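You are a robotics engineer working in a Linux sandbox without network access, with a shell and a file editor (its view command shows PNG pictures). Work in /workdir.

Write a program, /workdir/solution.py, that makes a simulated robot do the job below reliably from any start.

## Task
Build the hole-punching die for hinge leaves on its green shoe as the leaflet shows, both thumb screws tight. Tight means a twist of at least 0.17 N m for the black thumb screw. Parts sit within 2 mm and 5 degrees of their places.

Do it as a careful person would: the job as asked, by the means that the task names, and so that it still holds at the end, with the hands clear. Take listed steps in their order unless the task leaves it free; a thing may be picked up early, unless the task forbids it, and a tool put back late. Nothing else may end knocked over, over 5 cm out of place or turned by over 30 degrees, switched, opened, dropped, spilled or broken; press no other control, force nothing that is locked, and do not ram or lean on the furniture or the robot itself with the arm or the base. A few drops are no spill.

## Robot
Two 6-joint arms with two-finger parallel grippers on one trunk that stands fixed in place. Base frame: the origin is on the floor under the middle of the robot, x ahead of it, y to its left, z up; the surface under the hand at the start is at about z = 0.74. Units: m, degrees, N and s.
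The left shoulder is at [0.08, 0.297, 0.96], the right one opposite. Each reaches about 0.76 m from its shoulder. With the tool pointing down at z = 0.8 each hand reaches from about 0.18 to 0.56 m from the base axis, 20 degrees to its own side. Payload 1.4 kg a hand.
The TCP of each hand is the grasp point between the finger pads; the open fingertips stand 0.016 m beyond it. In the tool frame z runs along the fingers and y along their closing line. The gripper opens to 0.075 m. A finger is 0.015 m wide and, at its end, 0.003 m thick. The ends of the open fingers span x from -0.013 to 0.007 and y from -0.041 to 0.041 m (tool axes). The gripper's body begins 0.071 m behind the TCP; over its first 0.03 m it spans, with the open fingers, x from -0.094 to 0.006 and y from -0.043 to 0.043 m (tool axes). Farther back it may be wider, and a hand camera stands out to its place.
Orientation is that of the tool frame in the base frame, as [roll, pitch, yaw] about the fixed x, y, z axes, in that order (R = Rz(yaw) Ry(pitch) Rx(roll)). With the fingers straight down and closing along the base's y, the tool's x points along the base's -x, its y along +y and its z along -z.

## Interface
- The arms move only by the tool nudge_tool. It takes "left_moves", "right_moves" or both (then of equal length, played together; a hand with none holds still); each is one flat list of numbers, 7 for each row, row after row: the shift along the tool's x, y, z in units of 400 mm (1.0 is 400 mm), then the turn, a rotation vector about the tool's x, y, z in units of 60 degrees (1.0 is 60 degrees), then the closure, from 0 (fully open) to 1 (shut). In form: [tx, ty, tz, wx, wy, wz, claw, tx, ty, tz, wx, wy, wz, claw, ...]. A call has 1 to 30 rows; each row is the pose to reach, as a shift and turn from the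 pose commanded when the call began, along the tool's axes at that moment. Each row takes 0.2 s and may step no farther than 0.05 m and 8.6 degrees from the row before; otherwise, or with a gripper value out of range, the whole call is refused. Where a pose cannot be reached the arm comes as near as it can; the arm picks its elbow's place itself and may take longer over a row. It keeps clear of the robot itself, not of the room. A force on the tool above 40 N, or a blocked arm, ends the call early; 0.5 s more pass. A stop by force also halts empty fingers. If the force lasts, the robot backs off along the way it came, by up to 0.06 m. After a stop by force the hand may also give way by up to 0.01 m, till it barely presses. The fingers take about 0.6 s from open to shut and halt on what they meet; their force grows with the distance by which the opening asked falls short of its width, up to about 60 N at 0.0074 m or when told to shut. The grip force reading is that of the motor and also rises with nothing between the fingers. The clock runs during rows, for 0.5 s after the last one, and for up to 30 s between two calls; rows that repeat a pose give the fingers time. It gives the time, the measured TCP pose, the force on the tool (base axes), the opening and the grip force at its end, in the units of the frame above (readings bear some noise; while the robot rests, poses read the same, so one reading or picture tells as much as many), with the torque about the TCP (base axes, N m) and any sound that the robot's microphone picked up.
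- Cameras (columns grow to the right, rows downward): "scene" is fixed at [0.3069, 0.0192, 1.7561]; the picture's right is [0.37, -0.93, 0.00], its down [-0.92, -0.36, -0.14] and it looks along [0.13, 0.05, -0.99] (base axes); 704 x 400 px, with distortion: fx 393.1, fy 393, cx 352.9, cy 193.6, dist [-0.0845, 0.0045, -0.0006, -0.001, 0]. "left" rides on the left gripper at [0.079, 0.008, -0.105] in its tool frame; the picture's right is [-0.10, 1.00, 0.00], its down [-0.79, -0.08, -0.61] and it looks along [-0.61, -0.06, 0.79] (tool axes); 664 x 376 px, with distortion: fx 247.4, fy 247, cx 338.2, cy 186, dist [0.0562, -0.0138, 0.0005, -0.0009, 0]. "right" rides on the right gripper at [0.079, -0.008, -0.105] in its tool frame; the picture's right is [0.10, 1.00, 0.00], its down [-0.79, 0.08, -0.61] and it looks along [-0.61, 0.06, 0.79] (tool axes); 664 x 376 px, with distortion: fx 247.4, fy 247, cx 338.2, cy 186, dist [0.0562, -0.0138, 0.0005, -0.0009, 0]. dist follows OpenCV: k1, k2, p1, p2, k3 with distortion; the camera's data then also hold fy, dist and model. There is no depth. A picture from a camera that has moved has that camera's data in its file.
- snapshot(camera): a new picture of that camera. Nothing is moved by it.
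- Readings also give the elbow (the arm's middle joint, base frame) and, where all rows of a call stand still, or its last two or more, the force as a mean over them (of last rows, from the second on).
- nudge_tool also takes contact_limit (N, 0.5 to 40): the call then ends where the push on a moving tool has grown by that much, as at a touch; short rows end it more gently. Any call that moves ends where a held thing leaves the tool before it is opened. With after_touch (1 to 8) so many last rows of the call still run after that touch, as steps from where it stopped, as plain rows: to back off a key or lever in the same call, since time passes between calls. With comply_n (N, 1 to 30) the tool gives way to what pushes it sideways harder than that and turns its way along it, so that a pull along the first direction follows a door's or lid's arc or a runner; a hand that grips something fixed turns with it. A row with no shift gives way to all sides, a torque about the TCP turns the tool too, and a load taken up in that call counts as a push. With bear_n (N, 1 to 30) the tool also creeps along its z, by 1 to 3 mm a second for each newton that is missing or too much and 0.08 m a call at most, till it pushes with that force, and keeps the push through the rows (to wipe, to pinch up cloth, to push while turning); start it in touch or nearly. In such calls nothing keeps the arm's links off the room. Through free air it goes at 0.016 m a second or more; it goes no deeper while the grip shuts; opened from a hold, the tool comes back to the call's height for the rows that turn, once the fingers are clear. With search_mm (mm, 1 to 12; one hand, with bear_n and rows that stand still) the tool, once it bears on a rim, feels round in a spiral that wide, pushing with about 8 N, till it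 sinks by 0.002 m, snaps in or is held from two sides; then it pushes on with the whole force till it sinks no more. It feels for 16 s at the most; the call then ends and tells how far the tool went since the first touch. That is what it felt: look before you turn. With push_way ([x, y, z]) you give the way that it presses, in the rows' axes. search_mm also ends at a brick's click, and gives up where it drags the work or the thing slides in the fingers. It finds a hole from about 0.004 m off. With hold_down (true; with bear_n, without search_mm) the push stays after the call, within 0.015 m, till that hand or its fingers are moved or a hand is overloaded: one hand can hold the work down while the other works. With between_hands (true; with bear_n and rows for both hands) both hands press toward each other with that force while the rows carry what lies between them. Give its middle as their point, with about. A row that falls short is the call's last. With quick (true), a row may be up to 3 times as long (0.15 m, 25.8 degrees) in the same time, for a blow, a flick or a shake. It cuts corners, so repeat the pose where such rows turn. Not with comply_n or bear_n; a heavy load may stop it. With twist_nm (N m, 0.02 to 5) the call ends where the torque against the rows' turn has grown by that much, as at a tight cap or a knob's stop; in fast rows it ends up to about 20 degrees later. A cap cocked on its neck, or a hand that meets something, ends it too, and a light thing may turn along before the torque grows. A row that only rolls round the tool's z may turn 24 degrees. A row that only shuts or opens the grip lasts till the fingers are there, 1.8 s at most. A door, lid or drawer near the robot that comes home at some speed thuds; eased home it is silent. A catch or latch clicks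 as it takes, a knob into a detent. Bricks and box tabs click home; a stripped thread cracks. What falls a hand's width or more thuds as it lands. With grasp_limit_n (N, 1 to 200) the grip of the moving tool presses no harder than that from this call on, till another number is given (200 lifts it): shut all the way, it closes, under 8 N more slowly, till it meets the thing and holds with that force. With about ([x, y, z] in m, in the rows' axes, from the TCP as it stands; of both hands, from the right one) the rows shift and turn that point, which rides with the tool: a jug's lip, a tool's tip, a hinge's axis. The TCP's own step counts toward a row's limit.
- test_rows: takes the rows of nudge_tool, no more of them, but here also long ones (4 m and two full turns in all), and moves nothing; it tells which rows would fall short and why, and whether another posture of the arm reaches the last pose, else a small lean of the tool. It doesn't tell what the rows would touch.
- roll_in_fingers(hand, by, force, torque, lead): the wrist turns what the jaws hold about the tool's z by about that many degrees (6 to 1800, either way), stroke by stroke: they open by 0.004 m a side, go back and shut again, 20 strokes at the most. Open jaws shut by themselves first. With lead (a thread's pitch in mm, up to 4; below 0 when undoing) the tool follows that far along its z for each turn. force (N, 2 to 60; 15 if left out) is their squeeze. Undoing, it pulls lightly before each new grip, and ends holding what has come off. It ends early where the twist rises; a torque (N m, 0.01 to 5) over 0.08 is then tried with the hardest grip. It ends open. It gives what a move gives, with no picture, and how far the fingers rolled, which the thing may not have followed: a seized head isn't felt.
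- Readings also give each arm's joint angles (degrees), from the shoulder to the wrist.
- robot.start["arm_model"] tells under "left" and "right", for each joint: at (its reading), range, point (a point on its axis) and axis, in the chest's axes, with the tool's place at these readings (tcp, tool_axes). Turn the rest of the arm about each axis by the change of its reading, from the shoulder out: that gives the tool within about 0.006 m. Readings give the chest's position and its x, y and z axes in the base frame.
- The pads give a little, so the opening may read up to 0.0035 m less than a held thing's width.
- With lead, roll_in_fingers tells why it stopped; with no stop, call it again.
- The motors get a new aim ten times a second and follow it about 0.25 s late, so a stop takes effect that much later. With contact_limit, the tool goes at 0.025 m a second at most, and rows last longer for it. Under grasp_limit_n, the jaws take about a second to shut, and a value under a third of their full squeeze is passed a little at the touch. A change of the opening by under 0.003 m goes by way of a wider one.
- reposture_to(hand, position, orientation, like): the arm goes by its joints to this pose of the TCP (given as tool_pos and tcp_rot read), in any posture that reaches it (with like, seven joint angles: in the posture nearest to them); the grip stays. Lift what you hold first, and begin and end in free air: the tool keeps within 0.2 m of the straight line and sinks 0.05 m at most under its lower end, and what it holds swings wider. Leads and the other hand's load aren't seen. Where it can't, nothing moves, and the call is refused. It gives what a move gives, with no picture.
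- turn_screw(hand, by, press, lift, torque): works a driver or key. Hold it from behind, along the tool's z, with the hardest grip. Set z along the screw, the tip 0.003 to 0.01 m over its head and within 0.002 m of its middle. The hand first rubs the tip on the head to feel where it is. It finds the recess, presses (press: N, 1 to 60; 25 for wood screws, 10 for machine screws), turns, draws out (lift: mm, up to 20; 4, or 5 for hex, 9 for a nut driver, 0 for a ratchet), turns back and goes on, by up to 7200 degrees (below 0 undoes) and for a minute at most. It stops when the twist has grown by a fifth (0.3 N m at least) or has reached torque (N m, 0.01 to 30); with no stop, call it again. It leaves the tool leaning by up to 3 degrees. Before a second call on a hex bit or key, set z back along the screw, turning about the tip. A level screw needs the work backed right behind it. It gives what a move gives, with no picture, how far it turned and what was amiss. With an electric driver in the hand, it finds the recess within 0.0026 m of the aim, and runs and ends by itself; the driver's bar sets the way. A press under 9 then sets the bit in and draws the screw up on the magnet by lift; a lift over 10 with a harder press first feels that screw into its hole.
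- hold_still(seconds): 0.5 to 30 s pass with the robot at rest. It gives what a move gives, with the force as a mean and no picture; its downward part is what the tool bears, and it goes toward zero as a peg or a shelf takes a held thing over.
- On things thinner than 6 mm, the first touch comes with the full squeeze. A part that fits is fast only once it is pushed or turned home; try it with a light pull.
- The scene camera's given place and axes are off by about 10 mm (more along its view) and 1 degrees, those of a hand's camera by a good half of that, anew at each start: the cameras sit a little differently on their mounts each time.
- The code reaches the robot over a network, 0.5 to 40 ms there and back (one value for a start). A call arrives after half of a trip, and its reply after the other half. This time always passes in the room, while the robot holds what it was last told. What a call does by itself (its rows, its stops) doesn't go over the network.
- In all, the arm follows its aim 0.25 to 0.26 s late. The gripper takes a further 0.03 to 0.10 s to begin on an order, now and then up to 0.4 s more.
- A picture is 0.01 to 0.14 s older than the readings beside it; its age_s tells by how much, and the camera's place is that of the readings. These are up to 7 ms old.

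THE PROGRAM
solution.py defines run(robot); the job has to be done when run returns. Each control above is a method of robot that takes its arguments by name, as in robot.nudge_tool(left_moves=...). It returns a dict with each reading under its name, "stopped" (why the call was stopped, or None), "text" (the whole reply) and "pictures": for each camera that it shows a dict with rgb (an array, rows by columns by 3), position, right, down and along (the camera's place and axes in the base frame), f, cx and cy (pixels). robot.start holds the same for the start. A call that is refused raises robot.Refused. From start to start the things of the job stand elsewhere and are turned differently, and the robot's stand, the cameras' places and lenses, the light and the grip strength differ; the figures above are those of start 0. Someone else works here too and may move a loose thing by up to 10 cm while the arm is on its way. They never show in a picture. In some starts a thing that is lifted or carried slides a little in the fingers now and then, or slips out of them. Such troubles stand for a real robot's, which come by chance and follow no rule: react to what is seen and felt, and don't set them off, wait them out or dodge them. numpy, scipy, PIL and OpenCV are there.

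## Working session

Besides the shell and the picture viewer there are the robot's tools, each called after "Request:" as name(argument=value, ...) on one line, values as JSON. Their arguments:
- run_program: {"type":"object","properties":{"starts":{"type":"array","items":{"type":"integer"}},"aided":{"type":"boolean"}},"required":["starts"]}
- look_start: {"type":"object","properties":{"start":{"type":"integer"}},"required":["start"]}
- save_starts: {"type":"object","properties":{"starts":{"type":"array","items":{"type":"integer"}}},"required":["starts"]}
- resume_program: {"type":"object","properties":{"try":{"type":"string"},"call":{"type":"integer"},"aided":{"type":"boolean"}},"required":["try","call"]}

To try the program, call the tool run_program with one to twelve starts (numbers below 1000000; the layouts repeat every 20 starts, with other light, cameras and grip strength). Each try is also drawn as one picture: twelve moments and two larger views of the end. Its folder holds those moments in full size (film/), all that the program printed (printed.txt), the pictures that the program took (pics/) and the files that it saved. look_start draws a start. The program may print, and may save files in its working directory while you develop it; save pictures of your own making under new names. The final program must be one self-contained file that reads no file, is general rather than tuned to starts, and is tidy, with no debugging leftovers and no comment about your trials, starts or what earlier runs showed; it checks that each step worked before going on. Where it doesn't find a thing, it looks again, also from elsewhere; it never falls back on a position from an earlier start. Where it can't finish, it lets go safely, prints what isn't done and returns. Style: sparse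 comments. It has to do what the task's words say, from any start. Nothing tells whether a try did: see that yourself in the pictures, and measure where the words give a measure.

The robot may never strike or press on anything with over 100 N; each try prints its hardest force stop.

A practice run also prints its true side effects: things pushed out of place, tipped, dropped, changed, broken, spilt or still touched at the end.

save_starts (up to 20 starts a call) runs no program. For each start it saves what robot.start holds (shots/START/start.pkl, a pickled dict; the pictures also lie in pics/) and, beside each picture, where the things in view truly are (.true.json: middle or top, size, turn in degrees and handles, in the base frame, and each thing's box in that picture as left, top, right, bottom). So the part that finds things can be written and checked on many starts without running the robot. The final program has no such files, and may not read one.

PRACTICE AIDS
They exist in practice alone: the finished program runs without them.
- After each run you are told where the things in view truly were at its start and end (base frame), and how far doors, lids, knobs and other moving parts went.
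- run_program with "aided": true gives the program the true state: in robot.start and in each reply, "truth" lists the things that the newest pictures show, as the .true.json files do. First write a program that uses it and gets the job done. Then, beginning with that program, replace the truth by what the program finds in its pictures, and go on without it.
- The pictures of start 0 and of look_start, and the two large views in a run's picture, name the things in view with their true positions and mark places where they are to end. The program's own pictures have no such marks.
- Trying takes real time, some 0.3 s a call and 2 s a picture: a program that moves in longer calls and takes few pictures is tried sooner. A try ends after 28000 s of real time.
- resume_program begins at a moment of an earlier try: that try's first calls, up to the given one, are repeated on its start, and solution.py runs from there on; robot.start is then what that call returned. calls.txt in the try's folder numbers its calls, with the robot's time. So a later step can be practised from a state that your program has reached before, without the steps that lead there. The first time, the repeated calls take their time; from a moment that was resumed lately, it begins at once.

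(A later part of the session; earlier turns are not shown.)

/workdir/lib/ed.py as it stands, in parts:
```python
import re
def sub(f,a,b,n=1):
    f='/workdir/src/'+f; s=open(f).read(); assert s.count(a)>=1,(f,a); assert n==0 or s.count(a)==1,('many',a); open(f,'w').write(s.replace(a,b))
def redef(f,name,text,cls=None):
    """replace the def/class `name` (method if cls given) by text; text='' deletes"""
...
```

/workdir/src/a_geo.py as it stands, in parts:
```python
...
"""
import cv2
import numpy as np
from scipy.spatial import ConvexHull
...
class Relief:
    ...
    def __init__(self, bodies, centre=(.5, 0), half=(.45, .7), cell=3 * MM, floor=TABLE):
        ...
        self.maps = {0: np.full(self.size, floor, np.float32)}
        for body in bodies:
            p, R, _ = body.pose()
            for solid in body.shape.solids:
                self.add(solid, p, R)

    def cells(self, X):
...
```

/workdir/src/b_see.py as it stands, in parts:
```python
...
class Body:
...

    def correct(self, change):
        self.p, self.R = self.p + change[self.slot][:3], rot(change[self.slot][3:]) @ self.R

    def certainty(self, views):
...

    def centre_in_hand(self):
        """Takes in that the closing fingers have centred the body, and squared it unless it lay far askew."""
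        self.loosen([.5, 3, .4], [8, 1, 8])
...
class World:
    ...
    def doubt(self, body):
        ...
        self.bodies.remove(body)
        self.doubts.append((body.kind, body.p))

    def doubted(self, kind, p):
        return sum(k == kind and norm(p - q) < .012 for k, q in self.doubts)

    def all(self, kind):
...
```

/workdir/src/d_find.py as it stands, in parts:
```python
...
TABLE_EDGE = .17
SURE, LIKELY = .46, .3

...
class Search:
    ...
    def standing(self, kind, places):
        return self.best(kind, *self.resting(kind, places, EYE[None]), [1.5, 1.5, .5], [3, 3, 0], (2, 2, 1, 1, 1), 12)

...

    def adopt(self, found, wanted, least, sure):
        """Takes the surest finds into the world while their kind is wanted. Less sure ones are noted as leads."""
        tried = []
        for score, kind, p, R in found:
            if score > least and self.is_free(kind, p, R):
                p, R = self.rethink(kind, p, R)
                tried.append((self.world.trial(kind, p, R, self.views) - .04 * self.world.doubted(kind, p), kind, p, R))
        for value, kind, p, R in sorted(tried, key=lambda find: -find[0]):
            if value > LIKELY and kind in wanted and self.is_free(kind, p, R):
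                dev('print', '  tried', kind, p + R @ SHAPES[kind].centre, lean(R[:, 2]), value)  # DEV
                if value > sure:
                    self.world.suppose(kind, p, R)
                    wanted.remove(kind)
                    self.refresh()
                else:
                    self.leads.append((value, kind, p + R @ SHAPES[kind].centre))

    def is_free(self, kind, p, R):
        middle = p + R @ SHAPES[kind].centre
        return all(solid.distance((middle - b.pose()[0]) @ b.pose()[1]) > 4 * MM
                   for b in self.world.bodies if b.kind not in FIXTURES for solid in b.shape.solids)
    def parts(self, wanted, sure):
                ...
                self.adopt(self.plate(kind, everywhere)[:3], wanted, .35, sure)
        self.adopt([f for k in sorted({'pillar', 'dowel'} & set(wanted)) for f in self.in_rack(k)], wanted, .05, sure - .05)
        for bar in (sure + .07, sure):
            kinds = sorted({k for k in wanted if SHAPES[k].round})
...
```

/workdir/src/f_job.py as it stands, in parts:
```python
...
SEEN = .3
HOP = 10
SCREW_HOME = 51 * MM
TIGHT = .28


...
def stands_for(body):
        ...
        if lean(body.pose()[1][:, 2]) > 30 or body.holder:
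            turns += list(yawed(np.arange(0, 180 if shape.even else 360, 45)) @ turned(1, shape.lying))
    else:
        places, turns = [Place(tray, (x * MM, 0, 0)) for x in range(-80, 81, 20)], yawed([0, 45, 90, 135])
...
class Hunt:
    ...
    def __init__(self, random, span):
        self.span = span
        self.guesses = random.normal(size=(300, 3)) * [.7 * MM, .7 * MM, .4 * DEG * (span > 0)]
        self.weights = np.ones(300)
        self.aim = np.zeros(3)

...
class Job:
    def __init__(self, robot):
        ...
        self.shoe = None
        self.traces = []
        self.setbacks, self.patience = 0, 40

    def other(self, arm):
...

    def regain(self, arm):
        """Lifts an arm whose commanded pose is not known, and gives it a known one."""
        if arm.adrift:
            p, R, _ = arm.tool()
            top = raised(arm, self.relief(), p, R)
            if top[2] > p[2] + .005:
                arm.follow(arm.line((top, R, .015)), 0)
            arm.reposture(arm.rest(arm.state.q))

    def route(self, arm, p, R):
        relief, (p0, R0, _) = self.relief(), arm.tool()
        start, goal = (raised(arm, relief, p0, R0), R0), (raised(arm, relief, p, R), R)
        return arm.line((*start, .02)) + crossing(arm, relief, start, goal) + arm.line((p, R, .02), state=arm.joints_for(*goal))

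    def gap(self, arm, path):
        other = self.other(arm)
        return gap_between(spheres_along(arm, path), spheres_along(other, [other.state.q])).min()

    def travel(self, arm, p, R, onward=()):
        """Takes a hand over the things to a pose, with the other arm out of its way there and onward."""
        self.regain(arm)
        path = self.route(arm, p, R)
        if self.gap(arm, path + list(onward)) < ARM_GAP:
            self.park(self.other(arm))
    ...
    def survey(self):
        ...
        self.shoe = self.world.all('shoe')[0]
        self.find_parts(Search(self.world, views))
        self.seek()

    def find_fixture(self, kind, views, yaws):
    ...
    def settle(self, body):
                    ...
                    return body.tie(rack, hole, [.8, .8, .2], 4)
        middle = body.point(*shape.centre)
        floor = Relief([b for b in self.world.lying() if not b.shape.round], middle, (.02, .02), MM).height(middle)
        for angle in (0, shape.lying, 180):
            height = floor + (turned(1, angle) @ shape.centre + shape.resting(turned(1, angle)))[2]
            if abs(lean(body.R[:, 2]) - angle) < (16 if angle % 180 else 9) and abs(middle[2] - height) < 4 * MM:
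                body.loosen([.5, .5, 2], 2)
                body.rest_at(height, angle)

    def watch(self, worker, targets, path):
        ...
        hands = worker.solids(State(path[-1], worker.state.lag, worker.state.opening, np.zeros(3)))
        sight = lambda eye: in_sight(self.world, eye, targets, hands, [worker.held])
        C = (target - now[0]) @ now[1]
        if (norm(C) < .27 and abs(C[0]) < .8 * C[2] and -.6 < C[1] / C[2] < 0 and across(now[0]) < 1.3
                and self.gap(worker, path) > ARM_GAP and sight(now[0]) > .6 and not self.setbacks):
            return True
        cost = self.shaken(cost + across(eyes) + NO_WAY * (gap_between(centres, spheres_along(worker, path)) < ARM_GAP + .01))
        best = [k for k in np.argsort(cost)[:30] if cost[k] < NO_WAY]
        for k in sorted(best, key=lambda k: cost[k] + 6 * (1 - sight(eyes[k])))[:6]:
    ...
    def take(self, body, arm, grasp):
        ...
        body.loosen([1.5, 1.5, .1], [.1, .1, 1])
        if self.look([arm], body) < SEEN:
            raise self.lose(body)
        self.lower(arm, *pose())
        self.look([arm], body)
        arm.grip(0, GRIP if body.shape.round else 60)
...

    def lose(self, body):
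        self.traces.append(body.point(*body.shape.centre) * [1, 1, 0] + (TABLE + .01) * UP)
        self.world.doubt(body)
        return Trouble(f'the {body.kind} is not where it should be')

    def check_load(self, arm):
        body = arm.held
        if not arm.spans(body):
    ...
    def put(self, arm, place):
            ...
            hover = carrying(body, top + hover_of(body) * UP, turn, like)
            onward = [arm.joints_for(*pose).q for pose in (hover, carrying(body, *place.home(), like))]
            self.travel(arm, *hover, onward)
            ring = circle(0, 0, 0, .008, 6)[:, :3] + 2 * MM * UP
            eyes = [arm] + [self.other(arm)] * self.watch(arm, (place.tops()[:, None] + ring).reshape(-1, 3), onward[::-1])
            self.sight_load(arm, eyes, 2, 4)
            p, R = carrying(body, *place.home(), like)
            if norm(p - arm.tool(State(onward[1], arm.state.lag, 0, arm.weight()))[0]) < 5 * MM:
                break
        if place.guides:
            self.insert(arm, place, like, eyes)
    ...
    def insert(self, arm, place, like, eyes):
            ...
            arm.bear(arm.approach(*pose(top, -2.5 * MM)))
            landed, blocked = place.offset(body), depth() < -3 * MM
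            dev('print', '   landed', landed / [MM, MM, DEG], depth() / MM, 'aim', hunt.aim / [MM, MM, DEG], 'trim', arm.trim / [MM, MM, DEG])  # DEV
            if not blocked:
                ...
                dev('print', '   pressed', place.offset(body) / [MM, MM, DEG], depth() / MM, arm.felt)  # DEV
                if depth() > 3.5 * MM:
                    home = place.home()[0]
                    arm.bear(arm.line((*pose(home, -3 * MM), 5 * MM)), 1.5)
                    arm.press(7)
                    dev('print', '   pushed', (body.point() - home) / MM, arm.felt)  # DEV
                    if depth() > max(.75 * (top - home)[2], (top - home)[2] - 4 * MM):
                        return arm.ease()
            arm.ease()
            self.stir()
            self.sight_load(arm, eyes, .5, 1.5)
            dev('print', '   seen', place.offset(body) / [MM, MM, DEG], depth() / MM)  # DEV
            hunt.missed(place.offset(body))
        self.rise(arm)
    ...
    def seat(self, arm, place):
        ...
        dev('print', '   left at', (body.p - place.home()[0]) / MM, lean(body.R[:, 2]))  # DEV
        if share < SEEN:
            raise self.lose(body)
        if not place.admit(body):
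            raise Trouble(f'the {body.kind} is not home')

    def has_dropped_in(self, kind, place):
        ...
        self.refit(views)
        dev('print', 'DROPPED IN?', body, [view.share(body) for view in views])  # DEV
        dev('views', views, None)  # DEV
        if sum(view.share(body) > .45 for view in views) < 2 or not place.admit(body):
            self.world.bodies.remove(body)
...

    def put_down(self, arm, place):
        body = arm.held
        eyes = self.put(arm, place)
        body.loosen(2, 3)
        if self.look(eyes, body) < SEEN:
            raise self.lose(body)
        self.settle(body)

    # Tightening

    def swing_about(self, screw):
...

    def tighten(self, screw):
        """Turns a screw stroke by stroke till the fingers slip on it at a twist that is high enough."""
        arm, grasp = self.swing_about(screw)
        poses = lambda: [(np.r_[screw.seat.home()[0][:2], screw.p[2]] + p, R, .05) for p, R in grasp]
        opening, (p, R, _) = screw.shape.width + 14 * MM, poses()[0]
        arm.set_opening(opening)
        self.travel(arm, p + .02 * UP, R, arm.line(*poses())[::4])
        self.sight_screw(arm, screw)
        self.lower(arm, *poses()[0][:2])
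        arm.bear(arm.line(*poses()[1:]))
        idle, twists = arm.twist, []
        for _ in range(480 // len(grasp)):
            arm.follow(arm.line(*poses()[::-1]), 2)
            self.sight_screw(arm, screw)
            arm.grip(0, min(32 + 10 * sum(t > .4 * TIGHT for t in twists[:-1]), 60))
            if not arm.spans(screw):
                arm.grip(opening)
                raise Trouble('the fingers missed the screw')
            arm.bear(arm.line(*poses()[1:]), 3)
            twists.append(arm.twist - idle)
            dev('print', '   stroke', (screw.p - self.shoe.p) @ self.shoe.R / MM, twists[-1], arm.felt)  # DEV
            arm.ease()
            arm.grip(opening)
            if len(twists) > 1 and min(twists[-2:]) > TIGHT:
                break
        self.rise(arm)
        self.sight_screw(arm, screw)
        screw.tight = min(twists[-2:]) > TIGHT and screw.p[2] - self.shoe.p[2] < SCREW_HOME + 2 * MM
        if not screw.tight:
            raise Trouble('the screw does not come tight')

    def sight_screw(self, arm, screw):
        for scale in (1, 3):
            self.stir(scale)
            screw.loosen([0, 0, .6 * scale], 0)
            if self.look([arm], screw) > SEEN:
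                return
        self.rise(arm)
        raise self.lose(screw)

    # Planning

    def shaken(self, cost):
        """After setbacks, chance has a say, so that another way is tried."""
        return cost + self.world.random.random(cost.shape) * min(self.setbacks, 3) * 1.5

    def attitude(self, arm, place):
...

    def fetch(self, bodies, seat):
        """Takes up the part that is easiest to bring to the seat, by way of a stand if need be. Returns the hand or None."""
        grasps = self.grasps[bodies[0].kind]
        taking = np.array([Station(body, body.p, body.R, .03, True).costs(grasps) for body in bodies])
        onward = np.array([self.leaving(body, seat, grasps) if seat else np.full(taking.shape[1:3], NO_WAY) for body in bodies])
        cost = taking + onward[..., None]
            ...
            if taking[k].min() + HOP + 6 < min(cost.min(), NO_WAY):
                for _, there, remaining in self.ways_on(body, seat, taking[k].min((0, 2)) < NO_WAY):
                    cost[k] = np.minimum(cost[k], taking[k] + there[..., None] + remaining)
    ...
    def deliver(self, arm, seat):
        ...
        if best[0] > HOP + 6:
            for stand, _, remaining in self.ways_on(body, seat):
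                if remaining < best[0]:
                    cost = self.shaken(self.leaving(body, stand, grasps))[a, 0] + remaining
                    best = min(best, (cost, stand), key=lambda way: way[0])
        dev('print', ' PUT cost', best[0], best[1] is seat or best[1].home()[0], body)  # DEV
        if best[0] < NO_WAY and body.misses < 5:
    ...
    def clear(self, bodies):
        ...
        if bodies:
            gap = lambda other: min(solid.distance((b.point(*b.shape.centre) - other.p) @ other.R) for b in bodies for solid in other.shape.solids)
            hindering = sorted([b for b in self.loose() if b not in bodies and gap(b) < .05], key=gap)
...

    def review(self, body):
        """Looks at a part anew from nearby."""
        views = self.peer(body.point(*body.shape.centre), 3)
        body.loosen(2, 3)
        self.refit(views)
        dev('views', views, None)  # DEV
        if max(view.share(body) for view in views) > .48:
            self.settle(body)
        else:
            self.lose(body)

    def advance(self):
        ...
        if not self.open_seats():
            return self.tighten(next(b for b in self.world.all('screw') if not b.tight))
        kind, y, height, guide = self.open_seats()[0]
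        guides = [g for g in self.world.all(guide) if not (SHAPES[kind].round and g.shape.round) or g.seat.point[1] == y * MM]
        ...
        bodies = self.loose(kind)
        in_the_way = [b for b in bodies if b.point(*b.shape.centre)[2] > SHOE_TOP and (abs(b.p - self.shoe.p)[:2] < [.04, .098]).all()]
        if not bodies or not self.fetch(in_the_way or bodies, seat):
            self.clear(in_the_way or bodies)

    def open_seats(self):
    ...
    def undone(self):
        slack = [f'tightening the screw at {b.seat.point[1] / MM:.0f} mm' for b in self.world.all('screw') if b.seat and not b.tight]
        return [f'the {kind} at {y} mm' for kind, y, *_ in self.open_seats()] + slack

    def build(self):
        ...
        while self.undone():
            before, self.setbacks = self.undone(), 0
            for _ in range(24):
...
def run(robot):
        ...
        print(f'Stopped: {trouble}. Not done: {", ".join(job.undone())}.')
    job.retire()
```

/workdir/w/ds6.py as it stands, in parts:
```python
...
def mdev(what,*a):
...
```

```bash
cd /workdir; cat > w/e2.py <<'E'
import sys; sys.path.insert(0,'/workdir/lib')
from ed import *
# ---- see
sub('b_see.py','''    def correct(self, change):
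        self.p, self.R = self.p + change[self.slot][:3], rot(change[self.slot][3:]) @ self.R
''','''    def middle(self):
        return self.point(*self.shape.centre)

    def correct(self, change):
        self.p, self.R = self.p + change[self.slot][:3], rot(change[self.slot][3:]) @ self.R

    def reverse(self):
        """Takes the top of an even part for its foot."""
        step, A = self.R[:, 2] * self.shape.height, self.pose()[2]
        self.p, self.R = self.p + step, self.R @ turned(1, 180)
        self.world.redefine(self.slot, lever(step) @ A)
''')
sub('b_see.py','''        self.doubts.append((body.kind, body.p))

    def doubted(self, kind, p):
        return sum(k == kind and norm(p - q) < .012 for k, q in self.doubts)
''','''        self.doubts.append((body.kind, body.middle()))

    def doubted(self, kind, middle):
        return sum(k == kind and norm(middle - other) < .012 for k, other in self.doubts)
''')
# ---- arm
sub('c_arm.py','OFFSET, SAG, PLAY, GAIN, DRIFT, BASE, MOUNT = (slice(6 * i, 6 * i + 6) for i in range(7))',
 '# The errors of an arm: of its joints (fixed, under its weight, under a load, backlash, scale, unruly), its base and its camera.\nOFFSET, SAG, YIELD, PLAY, GAIN, DRIFT, BASE, MOUNT = (slice(6 * i, 6 * i + 6) for i in range(8))')
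sub('c_arm.py','''        self.errors = np.zeros(42)
        self.errors[SAG] = [.05, .03, .03, .4, .4, .3]
''','''        self.errors = np.zeros(MOUNT.stop)
        self.errors[SAG] = [.05, .03, .03, .4, .4, .3]
        self.errors[YIELD] = [.05, .04, .03, .4, .5, .3]
''')
sub('c_arm.py','''[.02, .06, .15, .3, .3, .2], [.03, .03, .03, .04, .04, .04],
                      [.006] * 6, DRIFT_SIGMA, [.003] * 3, [.003] * 3, [.004] * 3, [.007] * 3]''','''[.02, .06, .15, .3, .3, .2], .2 * self.errors[YIELD],
                      [.03, .03, .03, .04, .04, .04], [.006] * 6, DRIFT_SIGMA, [.003] * 6, [.006] * 3, [.008] * 3]''')
sub('c_arm.py','''        torque = gravity_torque(R, points, axes) + (cross(p - points, state.force) * axes).sum(1)
        return np.array([np.ones(6), torque, -state.lag, state.q - [0, 60, 80, 20, 90, 0], np.ones(6)])
''','''        own, load = gravity_torque(R, points, axes), (cross(p - points, state.force) * axes).sum(1)
        return np.array([np.ones(6), own, load, -state.lag, state.q - [0, 60, 80, 20, 90, 0], np.ones(6)])
''')
sub('c_arm.py','reshape(5, 6) * terms','reshape(-1, 6) * terms')
sub('c_arm.py','np.tile(jacobian(p, points, axes), 5) *','np.tile(jacobian(p, points, axes), len(state.terms)) *')
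sub('c_arm.py','''        lines = np.vstack(lines) * MM
        for _ in range(3):
            mean.locate()
            outline = Outline(mean, None, self.tool(view.state), lines, np.zeros(len(lines), bool))
            outline.prepare()
            change, learnt = self.world.align([outline])
            self.world.correct(change)
        self.world.P -= (learnt + learnt.T) / 2
''','''        lines, known, fits = np.vstack(lines) * MM, self.errors[MOUNT].copy(), []
        for shift in np.vstack([np.zeros(3), EYE, -EYE]) * 7 * MM:
            self.errors[MOUNT] = known + np.r_[shift, 0, 0, 0]
            for _ in range(3):
                mean.locate()
                outline = Outline(mean, None, self.tool(view.state), lines, np.zeros(len(lines), bool))
                outline.prepare()
                change, learnt = self.world.align([outline])
                self.errors[MOUNT] += change[self.slot][MOUNT]
            fits.append((outline.fit, self.errors[MOUNT].copy(), learnt))
        dev('print', 'mount', [fit[0] for fit in fits], max(fits, key=lambda fit: fit[0])[1][:3] / MM)  # DEV
        _, self.errors[MOUNT], learnt = max(fits, key=lambda fit: fit[0])
        self.world.P -= (learnt + learnt.T) / 2
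''')
sub('c_arm.py','''            if reply['stopped'] or 'out of reach' in reply['text']:
''','''            short = [(int(row), float(miss)) for row, miss in SHORTFALL.findall(reply['text'])]
            if reply['stopped'] or 'out of reach' in reply['text'] and not short or any(
                    miss > 6 * MM or row == len(rows[i:i + 30]) for row, miss in short):
''')
sub('c_arm.py','GRIP = 45\n','GRIP = 45\nSHORTFALL = re.compile(r\'row (\\d+):[^;]*; short by ([\\d.]+) m\')\n')
sub('a_geo.py','import cv2\n','import re\n\nimport cv2\n')
# ---- plan
sub('e_plan.py','ARM_RADII = np.array([20, 40, 50, 50,','ARM_RADII = np.array([20, 40, 50, 78,')
sub('e_plan.py','''def in_sight(world, eye, targets, hands, ignore=()):''','def in_sight(world, eye, targets, hands):')
sub('e_plan.py',' for b in world.bodies if b not in ignore for solid',' for b in world.bodies for solid')
# ---- find
sub('d_find.py','SURE, LIKELY = .46, .3','SURE, FAIR, LIKELY = .46, .36, .3')
sub('d_find.py','[1.5, 1.5, .5], [3, 3, 0], (2, 2, 1, 1, 1), 12)','[1.5, 1.5, .5], [1, 1, 0], (2, 2, 1, 1, 1), 12)')
redef('d_find.py','adopt','''
    def adopt(self, found, wanted, least, sure):
        """Takes the surest finds into the world while their kind is wanted. Less sure ones are noted as leads."""
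        tried = []
        for score, kind, p, R in found:
            if score > least and self.is_free(kind, p, R):
                p, R = self.rethink(kind, p, R)
                middle = p + R @ SHAPES[kind].centre
                value = self.world.trial(kind, p, R, self.views) - .04 * self.world.doubted(kind, middle)
                tried.append((value + .3 * max(score - .35, 0) * (abs(R[2, 2]) < .7), kind, middle, p, R))
        for value, kind, middle, p, R in sorted(tried, key=lambda find: -find[0]):
            if value > LIKELY and kind in wanted and self.is_free(kind, p, R):
                dev('tried', kind, middle, lean(R[:, 2]), value, value > sure)  # DEV
                if value > sure:
                    self.world.suppose(kind, p, R)
                    wanted.remove(kind)
                    self.refresh()
                else:
                    self.leads.append((value, kind, middle))
''','Search')
sub('d_find.py','''        self.adopt([f for k in sorted({'pillar', 'dowel'} & set(wanted)) for f in self.in_rack(k)], wanted, .05, sure - .05)
''','''        self.adopt([f for k in sorted({'pillar', 'dowel'} & set(wanted)) for f in self.in_rack(k)], wanted, .05, min(sure, .41))
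''')
E
python w/e2.py; grep -n "short by" -r runs/0[12]*/calls.txt | head -3; python - <<'E'
import pickle,glob,re
seen=set()
for f in sorted(glob.glob('runs/02[5-9]_*/log.pkl')):
    try: log=pickle.load(open(f,'rb'))
    except Exception as e: continue
    for n,k,r in log:
        if n=='nudge_tool' and 'out of reach' in r['text']:
            s=re.search(r'\w+ hand out of reach.*',r['text'])[0]; key=re.sub(r'[\d.]+','#',s)
            if key not in seen: seen.add(key); print(f[5:16],len(k.get('left_moves',k.get('right_moves')))//7,s[:400])
E
```

```text
029_start41 8 right hand out of reach, approached as far as the arm can: row 4 (row 4: the arm would meet the other arm; short by 0.008 m and 0.0 degrees)
029_start44 14 left hand out of reach, approached as far as the arm can: row 10 (row 10: the arm would meet the other arm; short by 0.003 m and 1.0 degrees)
029_start47 15 right hand out of reach, approached as far as the arm can: row 12 (row 12: the arm would meet the robot's body; short by 0.003 m and 1.0 degrees)
029_start58 14 left hand out of reach, approached as far as the arm can: row 11 (row 11: the arm would meet the robot's body; short by 0.004 m and 1.0 degrees)
```

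```bash
cd /workdir; cat > w/y2.py <<'E'
import sys,re; sys.path.insert(0,'/workdir/lib')
from dbg import *
for f in sorted(glob.glob('/workdir/runs/029_*/log.pkl')):
    log=pickle.load(open(f,'rb')); cmd={}; c=0
    for n,k,r in log:
        if n=='reposture_to': cmd[k['hand']]=(np.array(k['position']),Rotation.from_euler('xyz',k['orientation'],degrees=True).as_matrix())
        if n=='nudge_tool':
            s='left' if 'left_moves' in k else 'right'; rows=np.array(k[s+'_moves']).reshape(-1,7); p,R=cmd[s]
            P=p+rows[:,:3]*.4@R.T; cmd[s]=P[-1],R@rot(rows[-1,3:6]*60*DEG)
            if 'out of reach' in r['text'] and c<2:
                c+=1; print(f[18:25],len(rows),re.search(r'\(row.*',r['text'])[0],'end miss',((r[s+'_tool_pos']-P[-1])/MM).round(1)); 
                if c==1 and f[23:25]=='44': print(r['text'][:700])
E
python w/y2.py
```

```text
start41 8 (row 4: the arm would meet the other arm; short by 0.008 m and 0.0 degrees) end miss [ -0.4  -1.4 -18.6]
start41 3 (row 1: the arm would meet the other arm; short by 0.019 m and 1.0 degrees) end miss [ -0.4  -1.4 -35. ]
start44 14 (row 10: the arm would meet the other arm; short by 0.003 m and 1.0 degrees) end miss [-2.8 -0.4  3.5]
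t: 772.9
left_tool_pos: [0.5767, 0.1275, 0.7785]
left_tcp_rot: [175.3, 39.0, -171.7]
left_wrist_force: [-0.3, 0.3, 1.6]
left_torque: [0.0, 0.09, -0.03]
left_grip_width: 0.0216
left_grasp_force: 0.1
left_joint angles: [23.6, 52.7, 0.0, 80.0, 15.0, 113.7, 26.7]
left_elbow: [0.2701, 0.2064, 1.1223]
left hand out of reach, approached as far as the arm can: row 10 (row 10: the arm would meet the other arm; short by 0.003 m and 1.0 degrees)
right_tool_pos: [0.2578, 0.0506, 0.8617]
right_tcp_rot: [178.2, 14.1, -150.4]
right_wrist_force: [-0.7, 0.3, -0.4]
right_torque: [0.03, -0.01, 0.02]
right_grip_width: 0.022
right_grasp_force: 0.0
right_joint angles: [59.8, 28.9, 0.0, 94.6, 43.4, 95.5, 29.3]
rig
start47 15 (row 12: the arm would meet the robot's body; short by 0.003 m and 1.0 degrees) end miss [-2.1 -0.7  1.4]
start53 14 (row 4: the arm would meet the other arm; short by 0.018 m and 2.0 degrees) end miss [ 3.   4.  27.9]
start53 2 (row 1: the arm would meet the other arm; short by 0.03 m and 2.0 degrees) end miss [ 3.1  3.6 17. ]
start57 5 (row 3: the arm would meet the other arm; short by 0.003 m and 0.0 degrees) end miss [10.7 -2.9 28.8]
start58 13 (row 2: the arm would meet the other arm; short by 0.003 m and 0.0 degrees) end miss [-1.3 -0.1 25.3]
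start58 10 (row 3: the arm would meet the other arm; short by 0.005 m and 2.0 degrees) end miss [-5.   3.8 -7.8]
```

```bash
cd /workdir; cat > w/e3.py <<'E'
import sys; sys.path.insert(0,'/workdir/lib')
from ed import *
sub('c_arm.py','''            short = [(int(row), float(miss)) for row, miss in SHORTFALL.findall(reply['text'])]
            if reply['stopped'] or 'out of reach' in reply['text'] and not short or any(
                    miss > 6 * MM or row == len(rows[i:i + 30]) for row, miss in short):
                self.command, self.adrift = self.rest(self.state.q), True
                raise Trouble(reply['stopped'] or 'the arm fell short')
''','''            if reply['stopped'] or 'out of reach' in reply['text']:
                self.adrift = True
                if reply['stopped'] or norm(forward(self.side, self.command)[0] - reply[self.name + '_tool_pos']) > 6 * MM:
                    self.command = self.rest(self.state.q)
                    raise Trouble(reply['stopped'] or 'the arm fell short')
''')
sub('c_arm.py','SHORTFALL = re.compile(r\'row (\\d+):[^;]*; short by ([\\d.]+) m\')\n','')
sub('a_geo.py','import re\n\nimport cv2\n','import cv2\n')
F='f_job.py'
sub(F,'''            turns += list(yawed(np.arange(0, 180 if shape.even else 360, 45)) @ turned(1, shape.lying))
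''','''            turns += list(shape.laid(Relief([]), np.zeros((8, 3)), np.arange(0, 360, 45))[1])
''')
sub(F,'''        self.guesses = random.normal(size=(300, 3)) * [.7 * MM, .7 * MM, .4 * DEG * (span > 0)]
        self.weights = np.ones(300)
''','''        self.guesses = random.normal(size=(450, 3)) * [.7 * MM, .7 * MM, .35 * DEG * (span > 0)]
        self.guesses[::3] *= 2.4
        self.weights = np.ones(450)
''')
sub(F,'''        self.traces = []
        self.setbacks, self.patience = 0, 40
''','''        self.traces, self.leads, self.patches = [], [], list(PATCHES)
        self.centred = False
        self.setbacks, self.detours, self.patience = 0, 0, 40
''')
redef(F,'regain','''
    def regain(self, arm):
        """Lifts an arm whose commanded pose is not known, and gives it a known one."""
        if arm.adrift:
            if self.gap(arm, [arm.state.q]) < ARM_GAP:
                self.back_off(min(self.arms, key=lambda one: (bool(one.held), -one.tool()[0][2]))
                              if self.setbacks % 3 else arm)
            p, R, _ = arm.tool()
            top = raised(arm, self.relief(), p, R)
            if top[2] > p[2] + .005:
                arm.follow(arm.line((top, R, .015)), 0)
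            arm.reposture(arm.rest(arm.state.q))

    def back_off(self, arm):
        """Takes a hand a little way from the other arm, as far as the things leave it room."""
        p, R, _ = arm.tool()
        shifts = .04 * corners((-1, 0, 1), (-1, 0, 1), (0, 1))
        free = np.all([depth_in(self.relief(), placed(outer_points(arm), p + t * shifts, R), 6 * MM) < 0 for t in (.3, .6, 1)], 0)
        shifts = shifts[free & (joint_room(arm.angles(p + shifts, np.tile(R, (len(shifts), 1, 1)))) > 2)]
        if len(shifts):
            best = max(shifts, key=lambda shift: self.gap(arm, [arm.angles(p + shift, R)]))
            arm.follow(arm.line((p + best, R, .015)), 0)
''','Job')
sub(F,'''        self.find_parts(Search(self.world, views))
        self.seek()
''','''        self.find_parts(Search(self.world, views), SURE)
        if {'dowel', 'pillar'} & set(self.missing()):
            self.traces.append(self.world.all('rack')[0].p)
        self.seek()
''')
redef(F,'find_parts','''
    def find_parts(self, search, sure):
        """Adds the missing parts that a search finds. Faint finds are noted for a closer look."""
        known = len(self.world.bodies)
        search.parts(self.missing(), sure)
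        self.leads += search.leads
        if len(self.world.bodies) > known:
            self.refit(search.views)
        for body in self.world.bodies[known:]:
            dev('print', ' found', body, body.certainty(search.views))  # DEV
            self.settle(body)
        dev('views', search.views, None)  # DEV
''','Job')
redef(F,'seek','''
    def seek(self, kind=None, least=FAIR):
        """Looks from nearby for the missing parts, or for one of a kind: where any was lost or glimpsed, then all over."""
        for _ in range(2 * len(PATCHES)):
            wanted = [k for k in self.missing() if kind in (k, None)]
            leads = [lead for lead in self.leads if lead[0] > least and lead[1] in wanted]
            if not wanted or not (self.traces or leads or self.patches):
                break
            if self.traces:
                self.examine(self.traces.pop(0), 4, .145, SURE)
            elif leads:
                _, glimpsed, middle = max(leads, key=lambda lead: lead[0])
                self.leads = [lead for lead in self.leads if norm(lead[2] - middle) > .03]
                self.examine(middle, 3, .04, least + .09)
                self.world.doubts.append((glimpsed, middle))
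            else:
                self.examine(self.patches.pop(0), 2, .145, SURE)
        self.traces.clear()

    def examine(self, middle, count, half, sure):
        dev('print', 'SEEK', self.missing(), middle, count)  # DEV
        views = self.peer(middle, count)
        self.world.all('rack')[0].loosen([1, 1, 0], 0)
        self.refit(views)
        self.find_parts(Search(self.world, views, middle, (half, half)), sure)
''','Job')
sub(F,'''        middle = body.point(*shape.centre)
        floor = Relief([b for b in self.world.lying() if not b.shape.round], middle, (.02, .02), MM).height(middle)
        for angle in (0, shape.lying, 180):
            height = floor + (turned(1, angle) @ shape.centre + shape.resting(turned(1, angle)))[2]
            if abs(lean(body.R[:, 2]) - angle) < (16 if angle % 180 else 9) and abs(middle[2] - height) < 4 * MM:
                body.loosen([.5, .5, 2], 2)
                body.rest_at(height, angle)
''','''        middle, angle = body.middle(), lean(body.R[:, 2])
        under = Relief([b for b in self.world.lying() if not b.shape.round], middle, (.06, .06), MM)
        if abs(angle - 90) < 45:
            p, R = (x[0] for x in shape.laid(under, middle[None], bearing(body.R[None, :, 2])))
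            height, rest = (p + R @ shape.centre)[2], lean(R[:, 2])
            near = abs(angle - rest) < 16 and -12 * MM < middle[2] - height < 5 * MM
        else:
            height, rest = under.height(middle) + shape.height / 2, 180 * (angle > 90)
            near = abs(angle - rest) < 9 and abs(middle[2] - height) < 4 * MM
        if near:
            body.loosen([.5, .5, 2], 2)
            body.rest_at(height, rest)
''')
sub(F,'in_sight(self.world, eye, targets, hands, [worker.held])','in_sight(self.world, eye, targets, hands)')
sub(F,'sight(now[0]) > .6 and','sight(now[0]) > .75 and')
sub(F,'np.argsort(cost)[:30] if cost[k] < NO_WAY]','np.argsort(cost)[:40 * len(targets) // 6] if cost[k] < NO_WAY]')
sub(F,'''        if self.look([arm], body) < SEEN:
            raise self.lose(body)
        self.lower(arm, *pose())
''','''        if self.look([arm], body) < SEEN and not self.world.doubted(body.kind, body.middle()):
            raise self.lose(body)
        self.lower(arm, *pose())
''')
redef(F,'lose','''
    def lose(self, body):
        self.traces.append(body.middle() * [1, 1, 0] + (TABLE + .01) * UP)
        self.patches = sorted(PATCHES, key=lambda patch: norm(patch - self.traces[-1]))
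        self.world.doubt(body)
        return Trouble(f'the {body.kind} is not where it should be')
''','Job')
sub(F,'''            onward = [arm.joints_for(*pose).q for pose in (hover, carrying(body, *place.home(), like))]
''','''            down, up = carrying(body, *place.home(), like), (raised(arm, self.relief(), *hover), hover[1])
            onward = [arm.joints_for(*pose).q for pose in (up, down, hover)]
''')
sub(F,'''.reshape(-1, 3), onward[::-1])
            self.sight_load(arm, eyes, 2, 4)
            p, R = carrying(body, *place.home(), like)
            if norm(p - arm.tool(State(onward[1], arm.state.lag, 0, arm.weight()))[0]) < 5 * MM:
                break
''','''.reshape(-1, 3), onward)
            self.sight_load(arm, eyes, len(eyes), 2 * len(eyes))
            if norm(carrying(body, *place.home(), like)[0] - down[0]) < 5 * MM:
                break
''')
sub(F,'''            landed, blocked = place.offset(body), depth() < -3 * MM
''','''            landed, blocked, pushed = place.offset(body), depth() < -3 * MM, False
''')
sub(F,'''                if depth() > 3.5 * MM:
                    home = place.home()[0]
                    arm.bear(arm.line((*pose(home, -3 * MM), 5 * MM)), 1.5)
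                    arm.press(7)
                    dev('print', '   pushed', (body.point() - home) / MM, arm.felt)  # DEV
                    if depth() > max(.75 * (top - home)[2], (top - home)[2] - 4 * MM):
                        return arm.ease()
            arm.ease()
            self.stir()
            self.sight_load(arm, eyes, .5, 1.5)
            dev('print', '   seen', place.offset(body) / [MM, MM, DEG], depth() / MM)  # DEV
''','''                pushed = depth() > 3.5 * MM
                if pushed:
                    arm.bear(arm.line((*pose(place.home()[0], -3 * MM), 5 * MM)), 1.5)
                    arm.press(7)
                    dev('print', '   pushed', (body.point() - place.home()[0]) / MM, arm.felt)  # DEV
                elif body.shape.round and abs(depth()) < 2.5 * MM:
                    body.touch(place.guides[0], top[2] - .4 * MM)
            arm.ease()
            self.stir()
            self.sight_load(arm, eyes, .5, 1.5)
            dev('print', '   seen', place.offset(body) / [MM, MM, DEG], depth() / MM)  # DEV
            way = (top - place.home()[0])[2]
            if pushed and depth() > min(.75 * way, way - 5 * MM):
                return
''')
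sub('b_see.py','''    def centre_in_hand(self):
''','''    def touch(self, guide, height):
        """Takes in that the body's foot bears on another body at this height."""
        (p, _, A), (gp, _, gA) = self.pose(), guide.pose()
        self.world.observe((A - lever(p - gp) @ gA)[2:3], [height - p[2]], .8 * MM)

    def centre_in_hand(self):
''')
sub(F,'''        if share < SEEN:
            raise self.lose(body)
        if not place.admit(body):
            raise Trouble(f'the {body.kind} is not home')
''','''        if share < SEEN or not place.admit(body):
            self.review(body)
            if not place.admit(body):
                raise Trouble(f'the {body.kind} is not home')
''')
sub(F,'''        dev('print', 'DROPPED IN?', body, [view.share(body) for view in views])  # DEV
''','''        dev('print', 'DROPPED IN?', body, body.certainty(views))  # DEV
''')
sub(F,'if sum(view.share(body) > .45 for view in views) < 2 or not place.admit(body):','if body.certainty(views) < SURE or not place.admit(body):')
redef(F,'put_down','''
    def put_down(self, arm, place):
        body = arm.held
        eyes = self.put(arm, place)
        self.detours += 1
        body.loosen(2, 3)
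        if self.look(eyes, body) < SEEN + .1 or abs(body.R[2, 2]) < .7:
            self.review(body)
        self.settle(body)
''','Job')
redef(F,'review','''
    def review(self, body):
        """Looks at a part anew from several sides."""
        views = self.peer(body.middle(), 3)
        body.loosen(2, 3)
        self.refit(views)
        dev('views', views, None)  # DEV
        dev('print', '   review', body, body.certainty(views))  # DEV
        if body.certainty(views) < FAIR:
            raise self.lose(body)
''','Job')
sub(F,'''        return cost + self.world.random.random(cost.shape) * min(self.setbacks, 3) * 1.5
''','''        return cost + self.world.random.random(cost.shape) * min(self.setbacks + self.detours // 3, 3) * 1.5
''')
redef(F,'ways_on','''
    def ways_on(self, body, seat, grasps, wanted=True):
        """Each stand with the cost by arm and grasp of leaving the part there, and the cost of what then remains to do."""
        anew = self.grasps[body.kind]
        onward = self.leaving(body, seat, anew) if seat else np.where(anew.cost < 8, 0, NO_WAY)[None]
        good = onward.min(0) < min(onward.min() + 12, NO_WAY)
        for stand in stands_for(body):
            there = self.leaving(body, stand, grasps, wanted)
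            if there.min() < NO_WAY:
                yield stand, there, HOP + (Station(body, *stand.home(), LIFT, True).costs(anew, good).min(2) + onward).min()
''','Job')
sub(F,'HOP = 10\n','HOP = 10\nLIFT = .03\n')
sub(F,'''        taking = np.array([Station(body, body.p, body.R, .03, True).costs(grasps) for body in bodies])
''','''        for body in bodies:
            if body.shape.round and body.shape.even and abs(body.R[2, 2]) < .7:
                self.choose_top(body, seat)
        taking = np.array([Station(body, body.p, body.R, LIFT, True).costs(grasps) for body in bodies])
''')
sub(F,'in self.ways_on(body, seat, taking[k].min((0, 2)) < NO_WAY):','in self.ways_on(body, seat, grasps, taking[k].min((0, 2)) < NO_WAY):')
sub(F,'''    def fetch(self, bodies, seat):
''','''    def choose_top(self, body, seat):
        """Takes that end of a lying part for its top by which it is easier to bring to the seat."""
        grasps, costs = self.grasps[body.kind], []
        onward = np.minimum(self.leaving(body, seat, grasps) if seat else NO_WAY, 2 * HOP + grasps.cost)
        for _ in range(2):
            body.reverse()
            costs.append((Station(body, body.p, body.R, LIFT, True).costs(grasps).min(2) + onward).min())
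        if self.shaken(np.array(costs)).argmin() == 0:
            body.reverse()

    def fetch(self, bodies, seat):
''')
sub(F,'''            for stand, _, remaining in self.ways_on(body, seat):
                if remaining < best[0]:
                    cost = self.shaken(self.leaving(body, stand, grasps))[a, 0] + remaining
                    best = min(best, (cost, stand), key=lambda way: way[0])
''','''            for stand, there, remaining in self.ways_on(body, seat, grasps):
                best = min(best, (self.shaken(there)[a, 0] + remaining, stand), key=lambda way: way[0])
''')
redef(F,'clear','''
    def move_aside(self, bodies):
        """Takes the first of these parts that can be had to a stand. Tells whether one could."""
        for body in bodies:
            spot = body.middle()
            arm = self.fetch([body], None)
            if arm:
                self.traces.append(spot)
                self.deliver(arm, None)
                return True
        return False

    def free(self, bodies):
        """Looks anew at parts that cannot be taken, and the next time moves aside what hems them in."""
        gap = lambda other: min(solid.distance((b.middle() - other.p) @ other.R) for b in bodies for solid in other.shape.solids)
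        if not (self.setbacks and self.move_aside(sorted([b for b in self.loose() if b not in bodies and gap(b) < .05], key=gap))):
            for body in bodies:
                self.review(body)
                self.settle(body)
            raise Trouble('it cannot be reached')

    def uncover(self, kind):
        """For a part that is not to be seen: lifts a plate that may cover it, else follows the faintest leads."""
        if not self.move_aside([b for b in self.loose() if not b.shape.round and lean(b.R[:, 2]) > 2]):
            self.seek(kind, LIKELY - .08)
            if not self.loose(kind):
                self.patches, self.setbacks = list(PATCHES + self.world.random.normal(size=3) * [.03, .05, 0]), self.setbacks + 2
                raise Trouble('it is not to be seen')
''','Job')
sub(F,'''        in_the_way = [b for b in bodies if b.point(*b.shape.centre)[2] > SHOE_TOP and (abs(b.p - self.shoe.p)[:2] < [.04, .098]).all()]
        if not bodies or not self.fetch(in_the_way or bodies, seat):
            self.clear(in_the_way or bodies)
''','''        on_shoe = [b for b in bodies if b.middle()[2] > SHOE_TOP and (abs(b.p - self.shoe.p)[:2] < [.04, .098]).all()]
        if not bodies:
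            self.uncover(kind)
        elif not self.fetch(on_shoe or bodies, seat):
            self.free(on_shoe or bodies)
''')
sub(F,'''            return self.tighten(next(b for b in self.world.all('screw') if not b.tight))
''','''            slack = [screw for screw in self.world.all('screw') if not screw.tight]
            return self.tighten(slack[0]) if slack else self.centre()
''')
sub(F,'''        return [f'the {kind} at {y} mm' for kind, y, *_ in self.open_seats()] + slack
''','''        return [f'the {kind} at {y} mm' for kind, y, *_ in self.open_seats()] + slack + ['centring the plates'] * (not self.centred)
''')
sub(F,'before, self.setbacks = self.undone(), 0','before, self.setbacks, self.detours = self.undone(), 0, 0')
redef(F,'tighten','''
    def tighten(self, screw):
        """Turns a screw stroke by stroke till the fingers slip on it at a twist that is high enough."""
        arm, grasp = self.swing_about(screw)
        poses = lambda: [(np.r_[screw.seat.home()[0][:2], screw.p[2]] + p, R, .05) for p, R in grasp]
        opening, (p, R, _) = screw.shape.width + 14 * MM, poses()[0]
        arm.set_opening(opening)
        self.travel(arm, p + .02 * UP, R, arm.line(*poses())[::4])
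        self.sight_screw(arm, screw)
        self.lower(arm, *poses()[0][:2])
        idle = []
        for end in range(STROKE + 1, len(grasp) + 1, STROKE):
            arm.bear(arm.line(*poses()[end - STROKE:end]))
            idle.append(arm.twist)
        twists = [0]
        for _ in range(480 // len(grasp)):
            arm.follow(arm.line(*poses()[end - 1::-1]), 2)
            self.sight_screw(arm, screw)
            try:
                arm.grip(0, min(32 + 10 * sum(t > .4 * TIGHT for t in twists[:-1]), 60))
                end, twist = self.stroke(arm, screw, poses(), idle)
            finally:
                arm.grip(opening)
            twists.append(twist)
            if min(twists[-2:]) > TIGHT:
                break
        self.rise(arm)
        self.sight_screw(arm, screw)
        screw.tight = min(twists[-2:]) > TIGHT and screw.p[2] - self.shoe.p[2] < SCREW_HOME + 2 * MM
        if not screw.tight:
            raise Trouble('the screw does not come tight')

    def stroke(self, arm, screw, poses, idle):
        """Turns the gripped screw a little at a time, so that the fingers slip only briefly. Returns where it ends, and the twist."""
        if not arm.spans(screw):
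            raise Trouble('the fingers missed the screw')
        for end, friction in zip(range(STROKE + 1, len(poses) + 1, STROKE), idle):
            arm.bear(arm.line(*poses[end - STROKE:end]), 3)
            twist = arm.twist - friction
            dev('print', '   stroke', (screw.p - self.shoe.p) @ self.shoe.R / MM, twist, arm.felt)  # DEV
            if twist > TIGHT:
                break
        arm.ease()
        return end, twist
''','Job')
sub(F,'TIGHT = .28\n','STROKE = 6\nTIGHT = .28\n')
sub(F,'''    # Planning
''','''    def stray(self, screw):
        """How far the top plate holds a screw from its place."""
        return (self.world.all('top plate')[0].point(*screw.seat.point[:2], .014) - screw.seat.home()[0]) * [1, 1, 0]

    def centre(self):
        """Tightening twists the plates in the play of the pillars. Checks them, and pushes them back by a screw's head."""
        plate = self.world.all('top plate')[0]
        views = self.peer(plate.middle(), 3)
        self.stir(2)
        self.refit(views)
        dev('views', views, None)  # DEV
        dev('print', 'CENTRE', [self.stray(s) / MM for s in self.world.all('screw')], plate.certainty(views))  # DEV
        if plate.certainty(views) < FAIR:
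            raise Trouble('the top plate is not to be seen')
        screw = max(self.world.all('screw'), key=lambda screw: norm(self.stray(screw)))
        self.centred = norm(self.stray(screw)) < (1.1 + .12 * min(self.detours + self.setbacks, 7)) * MM
        if not self.centred:
            self.detours += 1
            self.nudge(screw, unit(self.stray(screw)))

    def nudge(self, screw, way):
        """Sets the open hand off to one side of a screw and closes it step by step, so that one finger pushes."""
        grasps, offset = self.grasps['screw'], 10 * MM
        grasps = Grasps(grasps.p, grasps.R, grasps.cost, bearing(way) + np.array([90, 270]))
        station = Station(screw, screw.p - offset * way, EYE, .02, True)
        station.gaps = (offset + 5 * MM,) * 2
        cost = self.shaken(station.costs(grasps)) + grasps.cost[:, None]
        a, i, j = np.unravel_index(cost.argmin(), cost.shape)
        if cost.min() >= NO_WAY:
            raise Trouble('the hands find no way to push the plates')
        arm, opening = self.arms[a], screw.shape.width + 2 * station.gaps[0]
        pose = lambda: (screw.p - offset * way + grasps.spins[j] @ grasps.p[i], grasps.spins[j] @ grasps.R[i])
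        arm.set_opening(opening)
        self.travel(arm, pose()[0] + .02 * UP, pose()[1], [arm.joints_for(*pose()).q])
        self.sight_screw(arm, screw)
        self.lower(arm, *pose())
        touch = 2 * (screw.middle() - arm.tool()[0]) @ way + screw.shape.width
        for closed in np.arange(touch - 2 * MM, screw.shape.width, -2.4 * MM):
            arm.grip(closed, 15)
            arm.grip(opening)
            self.sight_screw(arm, screw)
            dev('print', '   nudged', (touch - closed) / 2 / MM, [self.stray(s) / MM for s in self.world.all('screw')])  # DEV
            if self.stray(screw) @ way < .6 * MM:
                break
        self.rise(arm)

    # Planning
''')
sub(F,'''    job.retire()''','''    finally:
        job.retire()''')
sub(F,"b.point(*b.shape.centre)","b.middle()",0) if "b.point(*b.shape.centre)" in open('/workdir/src/'+F).read() else None
E
python w/e3.py; grep -n "point(\*b\|point(\*body.shape\|\.lying\b" src/*.py | grep -v "world.lying"; cat >> lib/dbg.py <<'E'
_dev=dev
def dev(what,*a):
    if what=='tried':
        if a[-1] or a[-2]>.36: _dev('print','  tried',*a)
    else: _dev(what,*a)
M.dev=dev
E
sed -i "s/if what=='print' and a\[0\]=='  tried': TR.append(a\[1:\])/if what=='tried': TR.append(a)/" w/ds6.py; cat w/sv.py
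```

```text
# offline replay of the first survey stage
import sys; sys.path.insert(0,'/workdir/w')
from map import *
import io,contextlib
def pictures(run):
    log=pickle.load(open(f'/workdir/runs/{run}/log.pkl','rb'))
    class Rb: start=log[0][2]
    job=Job(Rb); A={a.name:a for a in job.arms}; V={n:[] for n in A}
    notes=[k['view'] for n,k,r in log if n=='note' and 'view' in k][:12]
    for n,k,r in log[1:]:
        if n in('nudge_tool','reposture_to'):
            for s in A:
                if s+'_moves' in k or k.get('hand')==s: A[s].read(r)
        if n=='snapshot' and k['camera'] in A and len(V[k['camera']])<6:
            a=A[k['camera']]
            if 'pictures' in r: pic=r['pictures'][a.name]
            elif 'shot' in r: pic=dict(r['lens'],rgb=picture(run,r['shot']))
            else:
                v=min([v for v in notes if v['side']==a.name],key=lambda v:norm(v['tool'][0]-a.tool()[0])+.1*norm(v['tool'][1]-a.tool()[1]))
                pic=dict(rgb=v['rgb'],f=v['focal'][0],fy=v['focal'][1],cx=v['centre'][0],cy=v['centre'][1],dist=v['dist'])
            V[a.name].append(View(pic,a))
        if all(len(v)==6 for v in V.values()): break
    return job,V
class Rb0: start=pickle.load(open('/workdir/shots/0/start.pkl','rb'))
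def survey(run):
    f=f'/workdir/w/sv_{run}.pkl'
    if not os.path.exists(f):
        job,V=pictures(run); pickle.dump({n:[(v.rgb,v.focal,v.centre,v.dist,v.state.q,v.state.lag,v.state.opening) for v in V[n]] for n in V},open(f,'wb'))
    D=pickle.load(open(f,'rb'))
    job=Job(Rb0); views=[]
    for a in job.arms:
        own=[]
        for rgb,fo,c,d,q,lag,op in D[a.name]:
            a.state=State(q,lag,op,np.zeros(3)); own.append(View(dict(rgb=rgb,f=fo[0],fy=fo[1],cx=c[0],cy=c[1],dist=d),a))
        a.calibrate_mount(own); views+=own
    views=sorted(views, key=lambda view: -colour_match('shoe', view.image.values()[:int(view.gripper_row):4, ::4]).sum())
    job.sweep=lambda shift:views; job.seek=lambda *a:None
    for a in job.arms: a.reposture=lambda q:None
    job.survey(); return job,views
def judge(run,job):
    T=layout(int(run.split('start')[1])%20); pil=min([t['centre'] for t in T if t['name']=='guide pillar'],key=lambda c:c[1])
    sh=np.array([pil[0]-.03,pil[1]-.295,.762]); o=run[4:]
    fix=lambda p:(p-job.shoe.p)@job.shoe.R+sh
    for k in ('rack','tray','leaflet'): o+=' %s%s'%(k[0],((fix(job.world.all(k)[0].p)-sh)[:2]*1000).round().astype(int))
    left=list(T)
    for b in job.loose():
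        m=fix(b.point(*b.shape.centre)); t=[t for t in left if NAMES[t['name']]==b.kind and norm(m-t['centre'])<.012]
        if t:
            left.remove(t[0])
            if norm(m-t[0]['centre'])>.005 or abs(lean(b.R[:,2])-t[0]['tilt'])>5: o+=' ~%s%s%.0f'%(b.kind,((m-t[0]['centre'])*1000).round(),lean(b.R[:,2])-t[0]['tilt'])
        else: o+=' +%s%s'%(b.kind,m.round(2)) if not (b.kind=='screw' and len(job.world.all('screw'))>sum(NAMES[t['name']]=='screw' for t in T) and not any(NAMES[t['name']]=='screw' and norm(m-t['centre'])<.05 for t in T)) else ' (screw)'
    o+=''.join(' -%s%s'%(NAMES[t['name']],t['centre'][:2]) for t in left)+' traces %d'%len(job.traces)
    return o
RUNS=[os.path.basename(r) for p in('016','017','023') for r in sorted(glob.glob(f'/workdir/runs/{p}_*'))]+['019_start0']
def one(run):
    t=time.time()
    try:
        job,views=survey(run); return judge(run,job)+' %.0fs'%(time.time()-t)
    except Exception as e: return run+' '+repr(e)
if __name__=='__main__':
    with multiprocessing.Pool(2) as P:
        for o in P.imap(one,sys.argv[1:] or RUNS): print(o,flush=True)
```

```bash
cd /workdir; python - <<'E'
import sys; sys.path.insert(0,'/workdir/lib')
from ed import *
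sub('f_job.py','least + .09)','least + .05)')
sub('f_job.py','LIKELY - .08)','LIKELY - .05)')
s=open('w/mock.py').read()
s=s.replace("Job.put=put;","""def centre(s):
    for sc in s.world.all('screw'):
        for a in rng.uniform(0,360,2):
            try: s.nudge(sc,yawed(a)[:,0])
            except Trouble as e: OUT.append('!nudge%.0f'%a)
    s.centred=True
Job.centre=centre
Job.put=put;""")
s=s.replace("""    b.R=R if b.shape.round or b.R[:,1]@R[:,1]>0 else R@yawed(180); return e""","""    b.R=R if b.shape.round or b.R[:,1]@R[:,1]>0 else R@yawed(180)
    if b.shape.round and abs(R[2,2])<.7: b.p,b.R=(x[0] for x in b.shape.laid(Relief([]),(b.middle()+rng.normal(size=3)*.003)[None],bearing(R[None,:,2])+rng.normal()*8))
    return e""")
s=s.replace("""    for a in job.arms:
        a.errors[OFFSET]""","""    for k in os.environ.get('LAY','').split():
        b=w.all(k)[0]; G=corners(np.arange(.25,.62,.01),np.arange(-.4,.4,.01),(TABLE,)); rel=Relief([x for x in w.bodies if x is not b])
        G=G[(rel.height(G,b.shape.reach+.01)<TABLE+MM)]; b.p,b.R=(x[0] for x in b.shape.laid(rel,G[rng.integers(len(G))][None],rng.uniform(0,360,1)))
    for a in job.arms:
        a.errors[OFFSET]""")
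s=s.replace("sh+[-.0195,.282,0]","sh+[-.0195,.282,.001]")
open('w/mock.py','w').write(s)
E
time python w/mock.py 1 18 13 19 4 7 2>&1 | cut -c1-700
```

```text
 1 OK sim782 cpu93 doL:1>0 doL:1>0 diPR:12>2 buL:4>0 buL:5>1 buL:6>0 piL:1>0 piL:1>0 spL:1>0 spL:2>1 puPR:8>2 puL:4>0 puL:5>1 puL:22>stand(0.28,0.32) puL:9>3 toPL:3>2 scL:2>1 scL:5>2 swingL:12/7 swingL:12/8
18 OK sim793 cpu99 doL:1>0 doL:1>1 diPR:3>0 buL:3>0 buL:3>0 buL:3>1 piL:0>0 piL:2>1 spL:1>0 spR:1>0 puPR:2>0 puL:4>0 puL:4>0 puL:25>stand(0.30,-0.16) puR:10>3 toPR:2>0 scL:2>0 scR:2>0 swingR:12/7 swingL:12/7
13 OK sim754 cpu72 doL:1>0 doL:1>0 diPR:3>1 buR:3>0 buR:4>1 buL:4>1 piL:0>0 piL:1>0 spL:0>0 spL:1>0 puPR:3>0 puL:3>0 puL:4>0 puL:4>1 toPR:1>0 scL:2>0 scL:3>0 swingL:12/7 swingR:12/7
19 FAIL it is not to be seen sim179 cpu19 doL:1>0 doL:1>0 diPR:8>1 buL:3>0 buL:4>1 !it is not to be seen !it is not to be seen !it is not to be seen !it is not to be seen
 4 OK sim768 cpu65 doL:3>1 doL:5>2 diPR:6>3 buR:3>0 buR:5>1 buR:11>2 piL:2>1 piL:6>3 spR:2>1 spR:1>2 puPR:5>3 puR:4>0 puL:6>2 puL:7>2 toPR:5>3 scR:3>1 scL:6>3 swingR:12/8 swingR:12/9
 7 OK sim805 cpu66 doL:1>0 doL:1>0 diPR:6>1 buL:3>0 buL:3>0 buR:3>0 piL:1>0 piL:1>1 spL:1>0 spL:2>1 puPR:4>1 puL:4>0 puL:4>1 puL:4>0 toPR:28>stand(0.36,-0.24) toPR:4>8 scL:2>0 scL:3>1 swingR:12/8 swingL:12/7
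real	3m53.010s
user	6m28.635s
sys	0m0.603s
```

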